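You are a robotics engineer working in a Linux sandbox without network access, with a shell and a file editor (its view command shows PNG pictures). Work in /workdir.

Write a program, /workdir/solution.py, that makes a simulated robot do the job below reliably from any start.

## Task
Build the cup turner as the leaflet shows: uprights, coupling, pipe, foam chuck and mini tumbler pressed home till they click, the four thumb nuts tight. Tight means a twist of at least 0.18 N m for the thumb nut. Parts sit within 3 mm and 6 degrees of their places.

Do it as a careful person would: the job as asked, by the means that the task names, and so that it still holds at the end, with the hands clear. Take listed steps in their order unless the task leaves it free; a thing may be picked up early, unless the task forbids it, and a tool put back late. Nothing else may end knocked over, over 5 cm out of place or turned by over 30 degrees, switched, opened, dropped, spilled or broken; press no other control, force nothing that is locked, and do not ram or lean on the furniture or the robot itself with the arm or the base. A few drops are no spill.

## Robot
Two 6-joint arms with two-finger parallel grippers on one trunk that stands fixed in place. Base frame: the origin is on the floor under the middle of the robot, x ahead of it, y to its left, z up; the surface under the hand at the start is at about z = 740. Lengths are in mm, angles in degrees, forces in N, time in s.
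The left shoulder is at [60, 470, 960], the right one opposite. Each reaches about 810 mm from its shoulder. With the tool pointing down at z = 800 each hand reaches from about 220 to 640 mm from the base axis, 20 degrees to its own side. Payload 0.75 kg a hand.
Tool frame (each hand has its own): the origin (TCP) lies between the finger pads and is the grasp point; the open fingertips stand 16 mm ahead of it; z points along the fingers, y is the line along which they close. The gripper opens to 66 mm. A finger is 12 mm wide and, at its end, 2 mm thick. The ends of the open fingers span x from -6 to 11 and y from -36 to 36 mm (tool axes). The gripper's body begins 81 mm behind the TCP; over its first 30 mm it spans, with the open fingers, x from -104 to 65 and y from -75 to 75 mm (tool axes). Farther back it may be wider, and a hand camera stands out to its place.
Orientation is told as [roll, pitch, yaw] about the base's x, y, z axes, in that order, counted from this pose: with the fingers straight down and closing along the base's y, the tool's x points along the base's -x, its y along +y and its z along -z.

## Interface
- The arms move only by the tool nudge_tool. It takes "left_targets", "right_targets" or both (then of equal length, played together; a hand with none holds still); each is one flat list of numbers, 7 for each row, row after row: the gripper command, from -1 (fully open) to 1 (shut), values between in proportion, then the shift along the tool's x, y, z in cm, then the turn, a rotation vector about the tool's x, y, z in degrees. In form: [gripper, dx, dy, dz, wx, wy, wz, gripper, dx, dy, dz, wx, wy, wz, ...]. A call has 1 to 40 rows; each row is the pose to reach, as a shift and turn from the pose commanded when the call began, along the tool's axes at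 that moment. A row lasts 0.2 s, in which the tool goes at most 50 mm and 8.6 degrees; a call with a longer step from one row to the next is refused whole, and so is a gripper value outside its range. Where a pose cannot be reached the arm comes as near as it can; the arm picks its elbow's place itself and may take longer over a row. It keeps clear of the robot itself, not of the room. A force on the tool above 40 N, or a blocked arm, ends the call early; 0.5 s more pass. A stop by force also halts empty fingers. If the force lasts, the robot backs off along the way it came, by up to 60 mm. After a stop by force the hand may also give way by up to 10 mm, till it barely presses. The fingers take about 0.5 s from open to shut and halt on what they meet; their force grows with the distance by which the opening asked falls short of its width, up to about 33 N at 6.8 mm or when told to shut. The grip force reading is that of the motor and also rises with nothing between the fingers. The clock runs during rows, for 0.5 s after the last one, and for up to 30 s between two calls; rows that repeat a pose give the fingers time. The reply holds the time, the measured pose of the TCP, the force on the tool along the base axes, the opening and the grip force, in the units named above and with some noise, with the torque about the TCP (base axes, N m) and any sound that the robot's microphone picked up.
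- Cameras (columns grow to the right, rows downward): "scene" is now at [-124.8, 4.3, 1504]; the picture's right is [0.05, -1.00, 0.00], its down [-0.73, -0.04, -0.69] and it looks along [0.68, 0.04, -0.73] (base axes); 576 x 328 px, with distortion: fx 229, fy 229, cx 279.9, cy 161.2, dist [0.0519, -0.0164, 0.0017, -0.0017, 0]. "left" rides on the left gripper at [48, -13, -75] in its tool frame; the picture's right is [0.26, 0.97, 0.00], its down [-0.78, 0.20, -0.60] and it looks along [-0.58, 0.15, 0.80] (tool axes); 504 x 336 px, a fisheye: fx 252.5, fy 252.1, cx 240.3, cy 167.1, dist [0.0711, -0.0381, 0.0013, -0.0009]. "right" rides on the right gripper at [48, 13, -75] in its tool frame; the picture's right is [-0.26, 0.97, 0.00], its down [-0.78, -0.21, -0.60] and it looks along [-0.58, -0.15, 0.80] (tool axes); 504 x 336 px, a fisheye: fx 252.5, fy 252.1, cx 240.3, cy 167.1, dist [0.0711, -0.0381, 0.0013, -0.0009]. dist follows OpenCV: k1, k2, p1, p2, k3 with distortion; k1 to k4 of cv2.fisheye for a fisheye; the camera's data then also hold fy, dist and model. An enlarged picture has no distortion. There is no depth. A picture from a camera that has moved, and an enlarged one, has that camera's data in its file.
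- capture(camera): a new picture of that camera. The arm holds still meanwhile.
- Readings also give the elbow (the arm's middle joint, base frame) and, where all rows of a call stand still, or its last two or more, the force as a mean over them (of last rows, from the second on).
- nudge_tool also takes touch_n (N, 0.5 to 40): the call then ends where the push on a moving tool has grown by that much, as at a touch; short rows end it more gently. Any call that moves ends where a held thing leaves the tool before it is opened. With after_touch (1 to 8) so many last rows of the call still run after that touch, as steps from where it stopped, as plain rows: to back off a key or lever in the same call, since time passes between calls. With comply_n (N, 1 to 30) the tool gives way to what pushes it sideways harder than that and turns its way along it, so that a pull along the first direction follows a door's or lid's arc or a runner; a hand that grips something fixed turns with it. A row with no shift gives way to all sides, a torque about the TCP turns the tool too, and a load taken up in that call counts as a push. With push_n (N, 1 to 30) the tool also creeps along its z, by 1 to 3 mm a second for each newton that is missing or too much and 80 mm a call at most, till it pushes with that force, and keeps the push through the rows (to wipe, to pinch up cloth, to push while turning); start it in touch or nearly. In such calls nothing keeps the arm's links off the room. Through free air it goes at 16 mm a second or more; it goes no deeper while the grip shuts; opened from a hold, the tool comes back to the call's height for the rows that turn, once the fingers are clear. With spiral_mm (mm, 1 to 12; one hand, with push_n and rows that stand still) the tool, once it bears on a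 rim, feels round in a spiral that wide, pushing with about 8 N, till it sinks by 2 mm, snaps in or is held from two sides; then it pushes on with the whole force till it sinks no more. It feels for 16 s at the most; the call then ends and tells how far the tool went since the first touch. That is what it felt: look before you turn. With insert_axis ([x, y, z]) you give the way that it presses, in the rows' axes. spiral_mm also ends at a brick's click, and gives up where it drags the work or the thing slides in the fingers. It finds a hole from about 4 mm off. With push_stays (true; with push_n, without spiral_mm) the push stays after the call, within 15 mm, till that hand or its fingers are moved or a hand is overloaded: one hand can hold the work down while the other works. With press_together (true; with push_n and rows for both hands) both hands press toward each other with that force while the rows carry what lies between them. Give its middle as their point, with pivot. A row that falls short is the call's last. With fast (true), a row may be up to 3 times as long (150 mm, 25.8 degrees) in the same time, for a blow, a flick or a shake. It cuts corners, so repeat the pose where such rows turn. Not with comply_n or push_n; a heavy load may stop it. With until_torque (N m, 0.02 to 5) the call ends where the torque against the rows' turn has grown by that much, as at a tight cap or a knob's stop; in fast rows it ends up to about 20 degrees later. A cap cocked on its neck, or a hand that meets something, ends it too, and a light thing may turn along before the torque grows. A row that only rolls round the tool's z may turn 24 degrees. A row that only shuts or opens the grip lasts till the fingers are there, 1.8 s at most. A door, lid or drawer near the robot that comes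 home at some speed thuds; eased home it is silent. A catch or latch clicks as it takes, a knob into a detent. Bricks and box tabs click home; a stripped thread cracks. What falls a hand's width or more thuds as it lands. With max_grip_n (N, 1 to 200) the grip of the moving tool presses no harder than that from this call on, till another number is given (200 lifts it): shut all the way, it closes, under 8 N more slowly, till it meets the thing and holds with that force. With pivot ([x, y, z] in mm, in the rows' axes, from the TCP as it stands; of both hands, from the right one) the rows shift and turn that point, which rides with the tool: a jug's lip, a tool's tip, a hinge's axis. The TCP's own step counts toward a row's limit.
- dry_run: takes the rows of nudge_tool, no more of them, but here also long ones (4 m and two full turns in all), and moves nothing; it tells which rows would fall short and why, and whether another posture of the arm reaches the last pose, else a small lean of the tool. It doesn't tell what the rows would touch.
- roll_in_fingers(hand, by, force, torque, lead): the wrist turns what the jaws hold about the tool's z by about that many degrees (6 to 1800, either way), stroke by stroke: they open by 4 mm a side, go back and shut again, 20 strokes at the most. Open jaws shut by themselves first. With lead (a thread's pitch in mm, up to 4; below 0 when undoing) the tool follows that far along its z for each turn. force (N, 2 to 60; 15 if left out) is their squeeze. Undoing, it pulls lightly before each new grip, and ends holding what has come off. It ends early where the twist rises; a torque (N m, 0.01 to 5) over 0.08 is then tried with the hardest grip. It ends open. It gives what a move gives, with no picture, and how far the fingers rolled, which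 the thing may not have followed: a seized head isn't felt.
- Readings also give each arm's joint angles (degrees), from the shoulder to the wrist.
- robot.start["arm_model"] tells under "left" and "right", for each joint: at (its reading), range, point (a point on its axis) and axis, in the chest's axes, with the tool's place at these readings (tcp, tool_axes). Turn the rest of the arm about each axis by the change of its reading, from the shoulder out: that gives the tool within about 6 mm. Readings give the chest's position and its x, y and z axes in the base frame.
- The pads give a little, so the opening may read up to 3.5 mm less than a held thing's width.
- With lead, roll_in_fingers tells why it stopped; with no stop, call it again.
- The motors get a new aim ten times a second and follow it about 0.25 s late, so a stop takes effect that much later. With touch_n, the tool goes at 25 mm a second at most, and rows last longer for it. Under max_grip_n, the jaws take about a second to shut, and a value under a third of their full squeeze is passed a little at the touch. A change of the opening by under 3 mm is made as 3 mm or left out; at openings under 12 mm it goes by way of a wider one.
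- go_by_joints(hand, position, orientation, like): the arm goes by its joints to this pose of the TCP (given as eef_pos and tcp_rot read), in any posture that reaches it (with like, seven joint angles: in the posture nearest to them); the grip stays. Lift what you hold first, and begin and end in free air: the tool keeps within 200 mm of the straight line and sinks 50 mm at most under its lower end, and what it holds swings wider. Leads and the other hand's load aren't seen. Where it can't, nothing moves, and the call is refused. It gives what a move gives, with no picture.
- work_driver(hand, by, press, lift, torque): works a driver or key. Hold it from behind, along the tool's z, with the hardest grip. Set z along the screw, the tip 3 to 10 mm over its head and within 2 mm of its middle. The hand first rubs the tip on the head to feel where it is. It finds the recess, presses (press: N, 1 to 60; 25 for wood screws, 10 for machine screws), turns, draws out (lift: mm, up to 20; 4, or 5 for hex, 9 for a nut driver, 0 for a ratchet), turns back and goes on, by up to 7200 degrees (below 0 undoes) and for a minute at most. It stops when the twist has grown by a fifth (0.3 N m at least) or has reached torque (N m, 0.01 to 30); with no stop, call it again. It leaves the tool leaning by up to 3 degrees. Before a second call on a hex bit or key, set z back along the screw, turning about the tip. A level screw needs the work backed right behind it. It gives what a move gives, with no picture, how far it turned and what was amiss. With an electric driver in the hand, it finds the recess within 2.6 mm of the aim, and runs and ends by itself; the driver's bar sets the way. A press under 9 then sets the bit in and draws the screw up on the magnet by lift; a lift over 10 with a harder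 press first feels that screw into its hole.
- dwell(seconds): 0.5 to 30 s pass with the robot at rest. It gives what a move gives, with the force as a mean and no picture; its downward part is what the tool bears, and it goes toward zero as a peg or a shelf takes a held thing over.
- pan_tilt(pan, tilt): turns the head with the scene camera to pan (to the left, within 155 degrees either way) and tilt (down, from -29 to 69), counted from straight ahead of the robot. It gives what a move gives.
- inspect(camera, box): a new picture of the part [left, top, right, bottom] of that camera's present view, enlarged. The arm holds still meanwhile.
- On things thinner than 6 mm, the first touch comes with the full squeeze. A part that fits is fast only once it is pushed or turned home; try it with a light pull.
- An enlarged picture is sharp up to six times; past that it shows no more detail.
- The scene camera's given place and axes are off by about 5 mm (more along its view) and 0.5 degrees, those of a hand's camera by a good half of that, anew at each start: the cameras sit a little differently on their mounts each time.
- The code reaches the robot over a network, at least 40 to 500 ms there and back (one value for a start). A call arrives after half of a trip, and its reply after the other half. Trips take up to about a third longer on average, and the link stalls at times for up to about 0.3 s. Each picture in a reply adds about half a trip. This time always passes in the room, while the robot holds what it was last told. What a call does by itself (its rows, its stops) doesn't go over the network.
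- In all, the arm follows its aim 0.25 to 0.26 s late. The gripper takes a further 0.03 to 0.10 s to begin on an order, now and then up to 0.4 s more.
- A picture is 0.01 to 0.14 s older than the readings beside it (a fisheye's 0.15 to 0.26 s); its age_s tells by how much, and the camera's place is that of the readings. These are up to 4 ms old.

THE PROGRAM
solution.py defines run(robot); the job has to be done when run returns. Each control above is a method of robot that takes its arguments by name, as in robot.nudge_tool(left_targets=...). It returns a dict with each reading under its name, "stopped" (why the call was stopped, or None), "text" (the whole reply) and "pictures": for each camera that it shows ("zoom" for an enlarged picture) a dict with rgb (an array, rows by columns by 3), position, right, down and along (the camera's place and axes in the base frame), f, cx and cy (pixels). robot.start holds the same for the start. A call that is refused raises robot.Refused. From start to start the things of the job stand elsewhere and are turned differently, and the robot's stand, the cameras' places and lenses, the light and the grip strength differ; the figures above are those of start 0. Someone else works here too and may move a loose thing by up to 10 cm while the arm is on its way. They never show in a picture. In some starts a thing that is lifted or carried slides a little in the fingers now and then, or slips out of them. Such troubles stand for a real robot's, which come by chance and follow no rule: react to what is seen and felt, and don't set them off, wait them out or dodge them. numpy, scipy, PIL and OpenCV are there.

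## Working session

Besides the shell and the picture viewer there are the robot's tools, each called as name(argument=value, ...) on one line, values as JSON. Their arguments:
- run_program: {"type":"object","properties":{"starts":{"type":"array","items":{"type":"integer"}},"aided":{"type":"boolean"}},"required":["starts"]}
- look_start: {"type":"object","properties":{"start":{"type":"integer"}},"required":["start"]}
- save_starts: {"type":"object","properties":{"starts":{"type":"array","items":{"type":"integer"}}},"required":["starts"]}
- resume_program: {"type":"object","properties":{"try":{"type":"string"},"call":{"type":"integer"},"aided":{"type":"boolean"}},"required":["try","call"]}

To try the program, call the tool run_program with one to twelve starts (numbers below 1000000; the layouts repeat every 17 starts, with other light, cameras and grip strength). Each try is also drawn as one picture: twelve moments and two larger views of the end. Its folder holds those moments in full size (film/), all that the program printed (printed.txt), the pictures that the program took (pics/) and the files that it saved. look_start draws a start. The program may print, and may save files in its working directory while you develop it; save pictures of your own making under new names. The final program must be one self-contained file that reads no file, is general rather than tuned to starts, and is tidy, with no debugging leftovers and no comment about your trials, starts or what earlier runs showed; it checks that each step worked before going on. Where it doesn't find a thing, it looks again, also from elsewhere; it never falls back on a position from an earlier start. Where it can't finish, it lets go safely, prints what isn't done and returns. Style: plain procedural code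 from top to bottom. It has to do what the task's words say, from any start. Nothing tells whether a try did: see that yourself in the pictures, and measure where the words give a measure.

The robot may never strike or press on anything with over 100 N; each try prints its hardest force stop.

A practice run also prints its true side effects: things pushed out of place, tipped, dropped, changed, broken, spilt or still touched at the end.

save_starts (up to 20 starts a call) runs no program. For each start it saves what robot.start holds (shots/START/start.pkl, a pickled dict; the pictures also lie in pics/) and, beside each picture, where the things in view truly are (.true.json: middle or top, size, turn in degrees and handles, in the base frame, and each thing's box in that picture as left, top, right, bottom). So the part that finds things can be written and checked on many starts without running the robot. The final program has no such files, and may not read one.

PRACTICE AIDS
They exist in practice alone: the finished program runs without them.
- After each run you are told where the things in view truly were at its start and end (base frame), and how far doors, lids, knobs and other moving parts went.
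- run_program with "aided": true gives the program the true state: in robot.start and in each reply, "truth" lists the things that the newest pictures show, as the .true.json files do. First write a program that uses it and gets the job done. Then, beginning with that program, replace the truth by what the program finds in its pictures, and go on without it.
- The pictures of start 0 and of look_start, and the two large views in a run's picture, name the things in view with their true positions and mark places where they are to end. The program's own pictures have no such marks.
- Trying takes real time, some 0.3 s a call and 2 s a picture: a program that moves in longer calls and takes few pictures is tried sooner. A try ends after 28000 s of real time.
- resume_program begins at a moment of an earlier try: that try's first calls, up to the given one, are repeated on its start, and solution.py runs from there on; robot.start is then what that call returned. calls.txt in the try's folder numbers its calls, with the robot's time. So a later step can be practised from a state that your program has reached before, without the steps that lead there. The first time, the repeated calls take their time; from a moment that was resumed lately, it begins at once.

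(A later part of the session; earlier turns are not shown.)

```bash
cd /workdir; cat src/a_head.py src/c_parts.py; cat /tmp/st.py /tmp/ed.py; cat tools/mk.sh; nproc
```

```text
"""Builds the cup turner in the order of its leaflet.

Lengths are in mm and angles in degrees. A pose is a 4 x 4 matrix; most helpers also take stacks of poses.
Every part has a solid model, whose edges are fitted to enlarged pictures to tell where the part is.
"""
import contextlib
import itertools

import cv2
import numpy as np
from scipy.spatial import ConvexHull
from scipy.spatial.transform import Rotation

X, Y, Z = np.eye(3)
HANDS = ("left", "right")

world = {}      # the robot, the table, the cameras' data and the list of things
arms = {}       # for each hand: its calibration, its last command and reading, and what it holds


class Setback(Exception):
    """A step did not go as planned."""


class OutOfReach(Setback):
    """No hand can do what is needed from where things stand."""


class Lost(Setback):
    """A thing is not where it was thought to be; raising this marks it as lost."""

    def __init__(self, message, thing):
        super().__init__(message)
        thing["lost"] = True


# ---------------------------------------------------------------- poses

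def norm(v):
    return np.linalg.norm(v, axis=-1)


def unit(v):
    return v / (norm(v)[..., None] + 1e-12)


def pose(rotation=np.eye(3), position=(0, 0, 0)):
    T = np.zeros(np.broadcast_shapes(np.shape(rotation)[:-2], np.shape(position)[:-1]) + (4, 4))
    T[..., :3, :3], T[..., :3, 3], T[..., 3, 3] = rotation, position, 1
    return T


def shift(*offset):
    return pose(position=offset[0] if len(offset) == 1 else offset)


def spin(axis, degrees):
    """The rotation matrices for one angle or many."""
    return Rotation.from_rotvec(np.multiply.outer(degrees, unit(np.asarray(axis, float))), degrees=True).as_matrix()


def turn(axis, degrees, centre=(0, 0, 0)):
    R = spin(axis, degrees)
    return pose(R, centre - R @ centre)


def inverse(T):
    return np.linalg.inv(T)


def apply(T, points):
    points = np.asarray(points, float)
    if points.ndim == 1:
        return T[..., :3, :3] @ points + T[..., :3, 3]
    return points @ np.swapaxes(T[..., :3, :3], -1, -2) + T[..., None, :3, 3]


def from_vector(v):
    """The pose of a shift v[:3] and a rotation vector v[3:]."""
    return pose(Rotation.from_rotvec(v[..., 3:], degrees=True).as_matrix(), v[..., :3])


def to_vector(T):
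    return np.concatenate([T[..., :3, 3], Rotation.from_matrix(T[..., :3, :3]).as_rotvec(degrees=True)], -1)


def moved(T, pivot, step):
    """Pose T after a shift step[:3] and a turn step[3:] about the pivot."""
    return shift(pivot) @ from_vector(step) @ shift(-pivot) @ T


def step_between(A, B, point):
    """The step that takes pose A to pose B, counted at a point of the moving frame."""
    return np.r_[apply(B, point) - apply(A, point), to_vector(B @ inverse(A))[3:]]


def angle_between(a, b):
    return np.degrees(np.arccos(np.clip((unit(a) * unit(b)).sum(-1), -1, 1)))


def aligning(a, b, centre=(0, 0, 0)):
    """The shortest turn about centre that takes direction a to direction b."""
    axis = np.cross(a, b)
    return turn(axis if norm(axis) > 1e-6 else np.cross(a, Y if abs(a[1]) < 0.9 else X), angle_between(a, b), centre)


def heading(T):
    return np.degrees(np.arctan2(T[..., 1, 0], T[..., 0, 0]))


def wrapped(degrees):
    return (degrees + 180) % 360 - 180


# ---------------------------------------------------------------- the parts

BASE_TOP, AXIS_HEIGHT, TENON, STUD_Y = 22.0, 79.7, 16.0, 40.0
MOTOR_X, PIPE_X, PAN_X, PEG_X, PEG_Y = -125.0, -8.0, 85.0, -65.5, 48.0
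SIDES = (1, -1)


def off_the_ground(points):
    return points[:, 2] > 0.5


def base_model():
    pieces = [box((-160, 160), (-65, 65), (0, BASE_TOP))]
    pieces += [box((x - half, x + half), (-30.35, 30.35), (0, BASE_TOP), True) for x, half in ((MOTOR_X, 16.4), (PIPE_X, 10.4))]
    for s in SIDES:
        pieces += [rod("z", 4.4, 0, BASE_TOP, (PEG_X, s * PEG_Y), True),
                   box(sorted((PAN_X + s * 56.8, PAN_X + s * 61.8)), (-21.6, 21.6), (BASE_TOP, 26)),
                   box((PAN_X - 39.6, PAN_X + 39.6), sorted((s * 30, s * 35)), (BASE_TOP, 26))]
    return solid(pieces, 1.5, off_the_ground)


def upright_model(layers, height):
    """An upright of layers (from x, to x, the groove's radius), with two studs."""
    side = np.array([(28, -TENON), (30, 2 - TENON), (30, 0), (50, 0), (50, AXIS_HEIGHT)])
    pieces = [prism("x", np.r_[side, arc((0, AXIS_HEIGHT), groove, 0, -180), side[::-1] * [-1, 1]], low, high) for low, high, groove in layers]
    top = height - TENON
    return solid(pieces + [lathe("z", [(AXIS_HEIGHT, 3), (top - 1, 3), (top, 2.2)], (0, s * STUD_Y)) for s in SIDES])


def clamp_model(half, height, groove):
    outline = np.r_[[(50, 0), (50, height), (-50, height), (-50, 0)], arc((0, 0), groove, 180, 0)]
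    return solid([prism("x", outline, -half, half)] + [rod("z", 3.75, 0, height, (0, s * STUD_Y), True) for s in SIDES])


def nut_model():
    body = lathe("z", [(0, 7.6), (6.4, 7.6), (6.6, 13.95), (14.8, 13.95), (16, 12.95)], ripple=0.086)
    return solid([body, prism("z", 0.24 * body["rings"][2, :, :2], 0, 16, True)], 0.5)


def round_model(profile, bore=None, step=1.0):
    """A part that is round about z; a bore (radius, depth) opens at z = 0."""
    return solid([lathe("z", profile)] + ([rod("z", bore[0], 0, bore[1], cut=True)] if bore else []), step)


def tray_model(holders):
    pieces = [prism("z", rounded(115, 150, 2), 0, 9)]
    pieces += [box((x - a, x + a), (y - b, y + b), (9, height)) for x, y, a, b, height in holders]
    return solid(pieces, 3, lambda points: (points[:, 2] > 8) & (np.abs(points[:, :2] / [113, 148]).max(1) > 1))


MODELS = {
    "leaflet": solid([prism("y", [(0, 0), (262, 152), (0, 250)], -212, 212)], 4, lambda points: points[:, 0] < 0.6 * points[:, 2] + 2),
    "base": base_model(),
    "cord peg": round_model([(0, 3), (1, 4), (69, 4), (70, 3)]),
    "drip pan": solid([prism("z", rounded(55, 28, 5), 0, 18), prism("z", rounded(53, 26, 3), 2, 18, True)]),
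    "motor upright": upright_model([(-16, -11.7, 14.1), (-11.7, 11.7, 25.7), (11.7, 16, 14.1)], 149),
    "pipe upright": upright_model([(-10, 10, 11.2)], 135),
    "motor": round_model([(0, 23.4), (1.6, 25), (20.4, 25), (22, 23.4), (22, 4.9), (29, 4.9), (29, 3.45), (41, 3.45), (42, 2.5)]),
    "motor clamp": clamp_model(16, 36, 25.5),
    "pipe clamp": clamp_model(10, 22, 11.2),
    "washer": round_model([(0, 8.2), (3, 8.2)], (3.85, 3), 0.4),
    "thumb nut": nut_model(),
    "coupling": round_model([(0, 9), (20, 9), (20, 7.5), (29, 7.5), (32, 5.9)], (4.2, 14), 0.5),
    "pipe": round_model([(0, 13.3), (19.5, 13.3), (19.5, 10.7), (183, 10.7), (185, 9.2)], (8, 185), 1.5),
    "foam chuck": round_model([(0, 22), (38, 22), (44, 18.6)], (11.5, 30)),
    "tumbler": round_model([(0, 27), (79, 27), (82, 24)], (24, 77)),
    "left tray": tray_model([(x, 89, 3, 30, 23) for x in (-100, -60, -22, 6)] + [(69, 89, 10, 30, 25), (63, -31, 8.5, 14, 27)]),
    "right tray": tray_model([(74, -50, 34, 13, 21)] + [(x, -120, a, a, height) for x in (-81, -27, 27, 81) for a, height in ((6, 14), (2, 22))]
                             + [(x, 38, 3, 28, 26) for x in (-86, -62, 18, 77)] + [(x, 116, 3, 15, 27) for x in (-65, 63)]),
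}

# How many turns about its z leave a part as it was.
ROUND = 24
SYMMETRY = {"left tray": 2, "right tray": 2, "drip pan": 2, "motor upright": 2, "pipe upright": 2, "motor clamp": 2, "pipe clamp": 2,
            "thumb nut": 6, **dict.fromkeys(("cord peg", "motor", "washer", "coupling", "pipe", "foam chuck", "tumbler"), ROUND)}

# The ways a part can lie: which of its directions is up.
UPRIGHT, INVERTED, ON_FACE, ON_EDGE = (0, 0, 1), (0, 0, -1), (1, 0, 0), (0, 1, 0)
RESTS = {
    **dict.fromkeys(("leaflet", "base", "left tray", "right tray", "washer"), [UPRIGHT]),
    **dict.fromkeys(("motor upright", "pipe upright"), [UPRIGHT, ON_FACE, ON_EDGE]),
    **dict.fromkeys(("motor clamp", "pipe clamp"), [UPRIGHT, INVERTED, ON_FACE, ON_EDGE]),
    **dict.fromkeys(("coupling", "foam chuck", "tumbler"), [ON_FACE, UPRIGHT, INVERTED]),
    "drip pan": [UPRIGHT, INVERTED, ON_EDGE, ON_FACE], "cord peg": [ON_FACE, UPRIGHT], "pipe": [(1, 0, 0.015)],
    "motor": [ON_FACE, UPRIGHT, (0.69, 0, -0.72)], "thumb nut": [UPRIGHT, INVERTED, ON_EDGE, (0, 0.81, 0.59)],
}

# Thumb nuts that have come off their pins also lean on them, or on the tray's rim, at any angle.
LEANS = {"thumb nut": [tuple(spin(axis, tilt) @ Z) for tilt in (14, 28, 44, 64, 90, 155) for axis in (X, Y)]}

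LYING = turn(Y, 90)

# Where the parts are kept, in their tray's frame.
TRAYS = {
    "left tray": [("motor upright", shift(-80, 89, 9 + TENON)), ("pipe upright", shift(-8, 89, 9 + TENON)),
                  ("motor", shift(48, 89, 37) @ LYING), ("coupling", shift(53, -31, 30) @ LYING),
                  ("motor clamp", shift(-80, -31, 9)), ("pipe clamp", shift(-8, -31, 9))]
                 + [("washer", shift(x, -123, 19)) for x in (-81, -27, 27, 81)],
    "right tray": [("drip pan", shift(-50, -50, 9)), ("foam chuck", shift(-95, 38, 35) @ LYING),
                   ("tumbler", shift(5, 38, 40) @ LYING), ("pipe", shift(-96, 116, 32) @ LYING)]
                  + [("cord peg", shift(x, -50, 11)) for x in (56, 92)]
                  + [("thumb nut", shift(x, -120, 14) @ turn(Z, 90)) for x in (-81, -27, 27, 81)],
}

FINGER_X, FINGER_TIP = 3.0, 16.0
TIP = np.array([FINGER_X, 0, FINGER_TIP])


def finger_section(side, back):
    """The corners of a shut finger's cross-section, some way back from its tip."""
    inner, outer = (4.73 + 0.36 * back, 0.1 + 0.099 * back), (4.73 + 0.208 * back, 2.5 + 0.421 * back)
    corners = [(FINGER_X + s * half, side * y, FINGER_TIP - back) for s, (half, y) in ((-1, inner), (1, inner), (1, outer), (-1, outer))]
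    return corners[::-side]


FINGERS = [solid([wedge(finger_section(s, 0), finger_section(s, 60)), box((-25, 31), sorted((6 * s, 32 * s)), (-75, -42))],
                 0.5, lambda points: points[:, 2] > -25) for s in SIDES]
PALM = solid([box((-22, 22), (-75, 75), (-97, -72)), box((-112, 15), (-28, 28), (-135, -85)), box((38, 58), (-23, 23), (-90, -70)),
              box((-38, 38), (-38, 38), (-230, -97))], 8)


def fingers(opening):
    return group([(model, shift(0, s * opening / 2, 0)) for model, s in zip(FINGERS, SIDES)])
import sys,pickle; sys.path[:0]=['/workdir/tools']; from fake import *
def load(run,k):
    stub(); r=setup(1); w,a,_=pickle.load(open(f'/workdir/runs/{run}/state_{k}.pkl','rb')); S.world.update(w); S.arms.update(a); dev.relink(S)
    for t in S.world['things']: t.setdefault('failed',[])
    for h in S.HANDS:
        r.cmd[h]=S.arm_poses(h,S.arms[h]['aim'])[0]; r.w[h]=S.arms[h]['opening']
    return r
def sub(fn,a,b):
    fn='/workdir/'+fn; s=open(fn).read(); assert s.count(a)==1,(fn,a,s.count(a)); open(fn,'w').write(s.replace(a,b))
def cut(fn,a,b,new):
    """replace from marker a up to (not including) marker b (None = end)"""
    fn='/workdir/'+fn; s=open(fn).read(); i=s.index(a); j=len(s) if b is None else s.index(b,i+1); open(fn,'w').write(s[:i]+new+s[j:])
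#!/bin/sh
# mk.sh 'args of drive' : writes a dev solution.py
cd /workdir; ./build.sh; cat > solution.py <<F
import sys; sys.path.insert(0,'/workdir'); import dev
def run(robot):
    S=dev.load(); dev.watch(S); dev.trace(S); dev.drive(S,dev.Spy(robot),$1)
F
2
```

```bash
cd /workdir; cat tools/fake.py; sed -n 1,200p dev.py
```

```text
"""kinematic dry run of the whole job on all layouts: fake.py layouts..."""
import sys,os; sys.path.insert(0,'/workdir')
import dev, core as S, numpy as np, time, traceback
from scipy.spatial.transform import Rotation
OFF={0:(-12,10),1:(0,0),2:(-11,2),3:(0,-50),4:(46,-86),5:(100,50),6:(0,-44),7:(100,-100),8:(50,0),9:(0,-50),10:(0,0),11:(100,50),12:(50,-50),13:(150,50),14:(50,-150),15:(0,0),16:(50,-90)}
BASE={0:(481,73,-114),1:(459,58,15),2:(455,74,14),3:(449,-3,-13),4:(539,2,104),5:(532,120,-91),6:(462,27,-154),7:(527,-2,63),8:(483,56,-151),9:(481,89,-15),10:(468,58,163),11:(578,138,147),12:(502,38,-119),13:(591,186,148),14:(562,-108,-90),15:(449,60,146),16:(451,-10,-110)}
class R:
    class Refused(Exception): pass
    def __init__(s):
        s.cmd={h:S.pose(S.DOWN,[220,.85*S.SHOULDERS[h][1],1100]) for h in S.HANDS}; s.w=dict.fromkeys(S.HANDS,66.); s.t=0; s.width=dict.fromkeys(S.HANDS,0); s.n=0; s.pics=0
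    def reply(s):
        r=dict(text='',stopped=None,t=s.t)
        for h in S.HANDS:
            q=S.joints_for(h,s.cmd[h]); T=S.arm_poses(h,q+S.friction_band(h,q)[0])[0]
            r.update({h+'_eef_pos':T[:3,3],h+'_tcp_rot':Rotation.from_matrix(T[:3,:3]@S.DOWN).as_euler('xyz',degrees=True),h+'_gripper_width':s.w[h],h+'_grip_force':30,h+'_force':[0,0,0],h+'_wrist_torque':np.zeros(3)})
        return r
    def nudge_tool(s,**k):
        for h in S.HANDS:
            if h+'_targets' in k:
                a=np.reshape(k[h+'_targets'],(-1,7)); n=len(a); s.cmd[h]=s.cmd[h]@S.from_vector(np.r_[a[-1,1:4]*10,a[-1,4:]]); s.w[h]=33*(1-a[-1,0])
                if a[-1,0]==1: s.w[h]=s.width[h]
        s.t+=.2*n+1; s.n+=1; return s.reply()
def setup(L,disorder=True):
    dx,dy=OFF[L]; r=R(); S.world.clear(); S.world.update(robot=r,table=740.,front=250.+dx,wall=409+dy+340.,things=[],surveyed=[],clicks=0,pops=0)
    for h in S.HANDS: S.arms[h]=dict(offsets=np.zeros(6),friction=np.zeros(6)+.03,grip=-1.,gripped=56,held=None,mount=S.pose(np.array([[.26*(1 if h=='left' else -1),.97,0],[-.78,.2*(1 if h=='left' else -1),-.6],[-.58,.15*(1 if h=='left' else -1),.8]]).T,[48,-13 if h=='left' else 13,-75]))
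    S.take_readings(r.reply())
    for h in S.HANDS: S.forget_aim(h)
    S.new_thing('base',S.on_table(*BASE[L])); S.new_thing('leaflet',S.on_table(665+dx,170+dy,0))
    for k,y in (('left tray',409),('right tray',-258)):
        T=S.on_table(443+dx,y+dy,-90); S.new_thing(k,T)
        for kind,p in S.TRAYS[k]: S.new_thing(kind,T@p)
    def lay(th,x,y,up,a):
        m=S.MODELS[th['kind']]; th['pose']=None; th['pose']=S.let_down(th['kind'],S.shift(x,y,800)@S.turn(S.Z,a)@S.aligning(np.array(up,float),S.Z)@S.shift(-m['middle']),-S.Z)
    nuts=[t for t in S.world['things'] if t['kind']=='thumb nut']
    if disorder:
        if L in (0,3,9,10,12,16): lay(nuts[0],306+dx,-135+dy,(0,.81,.59),40*L)
        if L in (13,15): lay(nuts[1],300+dx,-215+dy,(0,0,-1),40*L)
        if L in (7,8): lay(S.the('motor upright'),*{7:(641,524,(1,0,0),-130),8:(578,612,(1,0,0),88)}[L])
        if L in (10,14): lay(S.the('motor upright'),*{10:(594,492,(0,0,1),55),14:(644,353,(0,0,1),11)}[L])
        if L==14: lay(S.the('pipe clamp'),318,304,(1,0,0),0)
    return r
def stub():
    def snap(c,p): S.world['robot'].t+=1; S.world['robot'].pics+=1; return dict(camera=np.eye(4),name=c)
    S.search=lambda v,th,*a:dict(pose=th['pose'],score=.8,doubt=S.doubt_of(.3,.3),surprise=0)
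    S.snap=snap; S.aimed_at=lambda v,*a:v
    S.fit_near=lambda v,m,T,d:dict(pose=T,score=.8,doubt=S.doubt_of(.3,.3),surprise=0)
    tk=S.take
    def take(h,th,g,*a): S.world['robot'].width[h]=g['width']; tk(h,th,g,*a); th['kind']=='base' and legs.append('%s%s'%(h[0],g['tool'][:2,3].round().astype(int).tolist()))
    S.take=take
    wi=S.work_in
    def work_in(h,seat,*a): r=wi(h,dict(seat,click=False),*a); S.world['clicks']+=seat['click']; return r
    S.work_in=work_in
    S.push_aim=lambda h,p,f:S.resting_aim(h,S.joints(h))
    S.friction_band=lambda h,q:(0*q,0*q)
    if hasattr(S,'screw_on'): S.screw_on=lambda h:setattr(S.world['robot'],'t',S.world['robot'].t+70)
    pl=S.plan
    def plan(th,seat):
        r=pl(th,seat); h,g,p,T=r; legs.append(h[0].upper()+('>' if S.arms[h]['held'] is th else '<')+('seat' if p is seat else 'air' if 'divide' in p else 'stop' if 'cost' in p else '')+'%.0f'%S.angle_between(T[:3,2],-S.Z)); return r
    S.plan=plan
    po=S.poise
    def poise(h,*a):
        T=po(h,*a); legs.append('help%s%s/%.0f'%(h[0],S.apply(S.inverse(S.the('base')['pose'])@T,S.TIP).round().astype(int).tolist(),S.angle_between(T[:3,2],-S.Z))); return T
    S.poise=poise
    sa=S.set_aside
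    def set_aside(p): sa(p); legs.append('ASIDE %s %s'%(p['kind'],S.middle_of(p).round()))
    S.set_aside=set_aside
legs=[]
if __name__=='__main__':
    stub()
    for L in map(int,sys.argv[1:]):
        r=setup(L); t0=time.process_time(); out=[]
        try:
            for seat in S.SEATS: seat['shunned']=[]
            for k,seat in enumerate(S.SEATS[:int(os.environ.get('N',20))]):
                for attempt in range(3):
                    legs.clear(); b=S.the('base')['pose'][:2,3].round()
                    try: S.next_step(S.SEATS[k:]); ok=True
                    except S.OutOfReach as e:
                        ok=False; legs.append('OUT '+str(e))
                    if S.norm(b-S.the('base')['pose'][:2,3])>3: out.append('BASE %s'%S.the('base')['pose'][:2,3].round())
                    if legs[:]!=['L<0','L>seat0'] and legs!=['R<0','R>seat0']: out.append(seat['kind']+' '+' '.join(legs))
                    if ok: break
                else: raise S.Setback('gave up')
        except S.Setback as e: out.append(f'FAILED {legs} {e} '+' '.join(f.name for f in traceback.extract_tb(e.__traceback__)))
        print(L,'t %.0f calls %d pics %d cpu %.0f'%(r.t,r.n,r.pics,time.process_time()-t0),' | '.join(out),flush=True)
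"""development helpers: logging of pictures and fits"""
import os; os.environ['OMP_NUM_THREADS']=os.environ['OPENBLAS_NUM_THREADS']='1'
import sys,time,pickle,importlib.util,shutil; sys.path[:0]=['/workdir/tools']
import numpy as np,cv2,viz
cv2.setNumThreads(1); np.set_printoptions(suppress=True,linewidth=170,precision=1)
def load():
    shutil.copy('/workdir/core.py','core_used.py')
    sp=importlib.util.spec_from_file_location('core','core_used.py'); S=importlib.util.module_from_spec(sp); sp.loader.exec_module(S); return S
LOG=open('log.txt','w',buffering=1) if '/runs/' in os.getcwd() and not os.path.exists('log.txt') else sys.stdout; T0=time.time(); st=dict(calls=0,t=0,n=0,truth={},last=None)
def log(*a): print(f"[{st['calls']} {st['t']:.0f}s]",*a,file=LOG)
class Spy:
    def __init__(s,r): s.r=r; s.start=r.start; s.Refused=r.Refused
    def __getattr__(s,n):
        def f(**k):
            t=time.time(); r=getattr(s.r,n)(**k); st['real_'+n]=st.get('real_'+n,0)+time.time()-t; st['n_'+n]=st.get('n_'+n,0)+1; st['calls']+=1; st['t']=r.get('t',st['t']) or st['t']
            if 'truth' in r and n in('capture','inspect'): st['truth']=r['truth']
            if n not in('capture','inspect'):
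                st['last']=r
                extra=[l for l in r['text'].split('\n') if l and not l.startswith(('t:','left_','right_','chest','head','left joints allow','right joints allow','stops so far'))]
                if extra or r['stopped']: log('  >>',n,r['stopped'],extra,*([(h,r[h+'_eef_pos'],r[h+'_force'],r[h+'_gripper_width']) for h in ('left','right') if h+'_targets' in k] if r['stopped'] else ()))
                if st['t']>st.get('cap',2700): raise RuntimeError('time cap')
            return r
        return f
def show(S,view,items,label):
    st['n']+=1; os.makedirs('ov',exist_ok=True)
    cv2.imwrite(f"ov/{st['n']:03d}.jpg",viz.overlay(S,view,items,1,f"{st['n']} {label}"),[1,92])
def name(S,m): return next((k for k,v in S.MODELS.items() if v is m),'group')
def pack(S,m):
    if m is S.PALM: return 'PALM'
    if 'members' in m: return [(pack(S,c),T) for c,T in m['members']]
    return next(([k] for k,v in S.MODELS.items() if v is m),None) and name(S,m) or [f is m for f in S.FINGERS].index(True)
def unpack(S,p): return S.PALM if p=='PALM' else S.group([(unpack(S,c),T) for c,T in p]) if isinstance(p,list) else S.MODELS[p] if isinstance(p,str) else S.FINGERS[p]
def truth_of(kind):
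    key={'washer':'thick washer','motor':'gear motor','coupling':'brass coupling','pipe':'turner pipe','base':'turner base','group':'turner base','tumbler':'mini tumbler'}.get(kind,kind)
    return [(t['centre'],t.get('yaw'),t.get('tilt')) for t in st['truth'] or [] if t['name']==key]
def watch(S,keep=True):
    fn,se=S.fit_near,S.search
    def dump(view,**k):
        if keep: pickle.dump(dict(pic=dict(rgb=view['raw'],f=view['f'],cx=view['centre'][0],cy=view['centre'][1]),camera=view['camera'],name=view['name'],tools={h:(S.tool_pose(h),S.arms[h]['opening']) for h in S.HANDS},**k),open(f"ov/{st['n']:03d}.pkl",'wb'))
    pr=S.prepare; S.prepare=lambda p,c:dict(pr(p,c),raw=p['rgb'])
    def fit_near(views,m,T,d):
        t0=time.process_time(); f=fn(views,m,T,d); e=S.step_between(T,f['pose'],m['middle']); nm=name(S,m)
        if nm=='group': nm=name(S,m['members'][0][0]).replace('group','fingers')+'+'
        tr=truth_of(nm); mid=S.apply(f['pose'],m['middle'])
        extra=('TRUE',min(tr,key=lambda t:S.norm(mid-t[0])),mid) if tr and 'members' not in m else ()
        for view in views:
            l=f"{nm} {view['name']} sc {f['score']:.2f} su {f['surprise']:.0f}"
            show(S,view,[(m,f['pose'])],l+f"\n{e}"); dump(view,model=pack(S,m),T=T,doubt=d,fit=f,covers=[(pack(S,c),P,fr) for c,P,fr in view['covers']])
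        log(f"  #{st['n']}",nm,'+'.join(v['name'] for v in views),f"sc {f['score']:.2f} su {f['surprise']:.0f}",e,*extra,'%.1fs'%(time.process_time()-t0)); return f
    def search(view,th,spot,reach,*fits):
        t=time.process_time(); f=se(view,th,spot,reach,*fits); m=S.model_of(th); l=f"search {th['kind']} {view['name']} sc {f['score']:.2f} su {f['surprise']:.0f} ov {f.get('overlap',0):.2f}"
        show(S,view,[(m,f['pose'])] if 'pose' in f else [],l); log(f"  #{st['n']}",l,*( (S.apply(f['pose'],m['middle']),'up',f['pose'][2,:3].round(2).tolist()) if 'pose' in f else ()),'%.1fs'%(time.process_time()-t))
        dump(view,kind=th['kind'],index=[t is th for t in S.world['things']].index(True),spot=spot,reach=reach,fit=f,world={k:v for k,v in S.world.items() if k not in('robot','lenses')},arms=S.arms); return f
    S.fit_near,S.search=fit_near,search
def replay(S,fn):
    d=pickle.load(open(fn,'rb')); d['view']=dict(S.prepare(d['pic'],d['camera']),name=d['name'])
    if 'model' in d: d['model']=unpack(S,d['model']); d['view']['covers']=[(unpack(S,c),P,fr) for c,P,fr in d['covers']]
    return d
def save(S,tag):
    w={k:v for k,v in S.world.items() if k!='robot'}; pickle.dump((w,S.arms,st['calls']),open(f'state_{tag}.pkl','wb')); log('SAVED',tag,'real %.0f cpu %.0f'%(time.time()-T0,time.process_time()),{k:round(v) for k,v in st.items() if k[:5]=='real_' or k[:2]=='n_'})
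def restore(S,robot,fn):
    w,a,st['calls']=pickle.load(open(fn,'rb')); S.world.update(w,robot=robot); S.arms.update(a)
def use(S,g): g.update({k:v for k,v in vars(S).items() if not k.startswith('__')})
def note(S,h,tag,*a):
    A=S.arms[h]; r=st['last']; log(tag,'tcp',S.tool_pose(h)[:3,3],'F',A['force'],'M',np.round(r[h+'_wrist_torque'],2).tolist(),'w',A['opening'],'g',A['squeeze'],*a)
def trace(S):
    pl,se,tr=S.plan,S.settle,S.travel
    def plan(th,seat):
        t=time.process_time(); r=pl(th,seat); h,g,p,T=r
        log('PLAN',th['kind'],h,'w',g['width'],'firm' if g['firm'] else '','seat' if p is seat else 'air' if 'divide' in p else 'stop' if 'cost' in p else 'here','tcp',T[:3,3],'z',T[:3,2].round(2).tolist(),'x',T[:3,0].round(2).tolist(),'%.1fs'%(time.process_time()-t)); return r
    def settle(h,T,p,*a):
        n=st['calls']; se(h,T,p,*a); log('  settle',st['calls']-n,S.step_between(T,S.tool_pose(h),p))
    S.plan,S.settle=plan,settle
    def wrap(n,after):
        f=getattr(S,n)
        def g(*a,**k):
            r=f(*a,**k); after(r,*a); return r
        setattr(S,n,g)
    wrap('set_opening',lambda r,h,w:w==0 and note(S,h,'  shut'))
    wrap('work_in',lambda r,h,*a:note(S,h,'  work_in left %.1f'%r))
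    def pushed(r,h,path,lead,force,hp):
        log('  push n%d f%.0f'%(len(path),S.norm(force)),'miss',S.step_between(S.arm_poses(h,path[-1])[0],S.tool_pose(h),lead),'tcp',S.tool_pose(h)[:3,3],'F',S.arms[h]['force'],*(('help',S.tool_pose(hp)[:3,3],S.arms[hp]['force']) if hp else ()))
    wrap('push_through',pushed)
    wrap('roll',lambda r,h,by,w,*a:w==0 and log('  roll %.0f'%by,r,'j5 %.1f dq %.1f twist %.2f w %.1f'%(S.arms[h]['read'][5],(S.arms[h]['read']-S.arms[h]['aim'])[5],S.arms[h]['twist'],S.arms[h]['opening']),S.tool_pose(h)[:3,3]))
    wrap('fit_held',lambda r,h,v:log('  held seen',r,S.to_vector(S.arms[h]['held']['in hand']@S.arms[h]['held']['grip']['tool'])))
    wrap('hold_down',lambda r,h,*a:note(S,h,'  hold_down'))
    wrap('look_in_seat',lambda r,th,seat:log('  look_in_seat',r['sits'],'%.2f'%r['score'],S.to_vector(S.inverse(S.seated(th,seat))@r['pose'])))
    wrap('press_home',lambda r,seat:log('  press_home',seat['kind'],'owed',S.clicks_owed()))
    wrap('set_aside',lambda r,p:log('  set_aside',p['kind'],S.middle_of(p)))
    wrap('calibrate',lambda r:log('calibrated',{h:S.arms[h]['offsets'].round(1).tolist() for h in S.HANDS},'table %.1f front %.0f'%(S.world['table'],S.world['front'])))
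    wrap('survey_parts',lambda r:log('surveyed',*['\n     %s %s up %s%s'%(t['kind'],S.middle_of(t).round(),t['pose'][2,:3].round(1),' LOST'*bool(t['lost'])) for t in S.world['things'] if t['pose'] is not None]))
    S.print=lambda *a:(log('PRINT',*a),print(f"[{st['calls']} {st['t']:.0f}s]",*a))
    wrap('station',lambda r,*a:log('station',r[:3,3],'base',S.the('base')['pose'][:3,3],round(S.heading(S.the('base')['pose']))))

def drive(S,robot,first=0,last=20,skip=True,state=None):
    """the program's run(), with saved states; a seat that fails is skipped"""
    import traceback
    try:
        if state: restore(S,robot,state); relink(S)
        else: S.wake(robot); S.persist(S.survey,tries=2); save(S,0)
        for k in range(first,last):
            log('=== SEAT',k,S.SEATS[k]['kind'])
            try: S.persist(S.next_step,S.SEATS[k:],tries=4)
            except S.Setback as e:
                S.print('FAILED seat',k,S.SEATS[k]['kind'],e)
                if not skip or k in (3,4,5,11,12): break
                for step in (S.draw_back,S.put_away):
                    for h in S.HANDS: step(h)
            save(S,k+1)
        for step in (S.draw_back,S.put_away,S.park):
            for h in S.HANDS: step(h)
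    except Exception: S.print(traceback.format_exc())
    print('END',st['calls'],st['t'],'owed',S.clicks_owed(),'real %.0f cpu %.0f'%(time.time()-T0,time.process_time()))
def relink(S):
    for t in S.world['things']:
        if 'seat' in t: t['seat']=next(s for s in S.SEATS if s['kind']==t['seat']['kind'] and np.allclose(s['place'],t['seat']['place'],atol=3))
```

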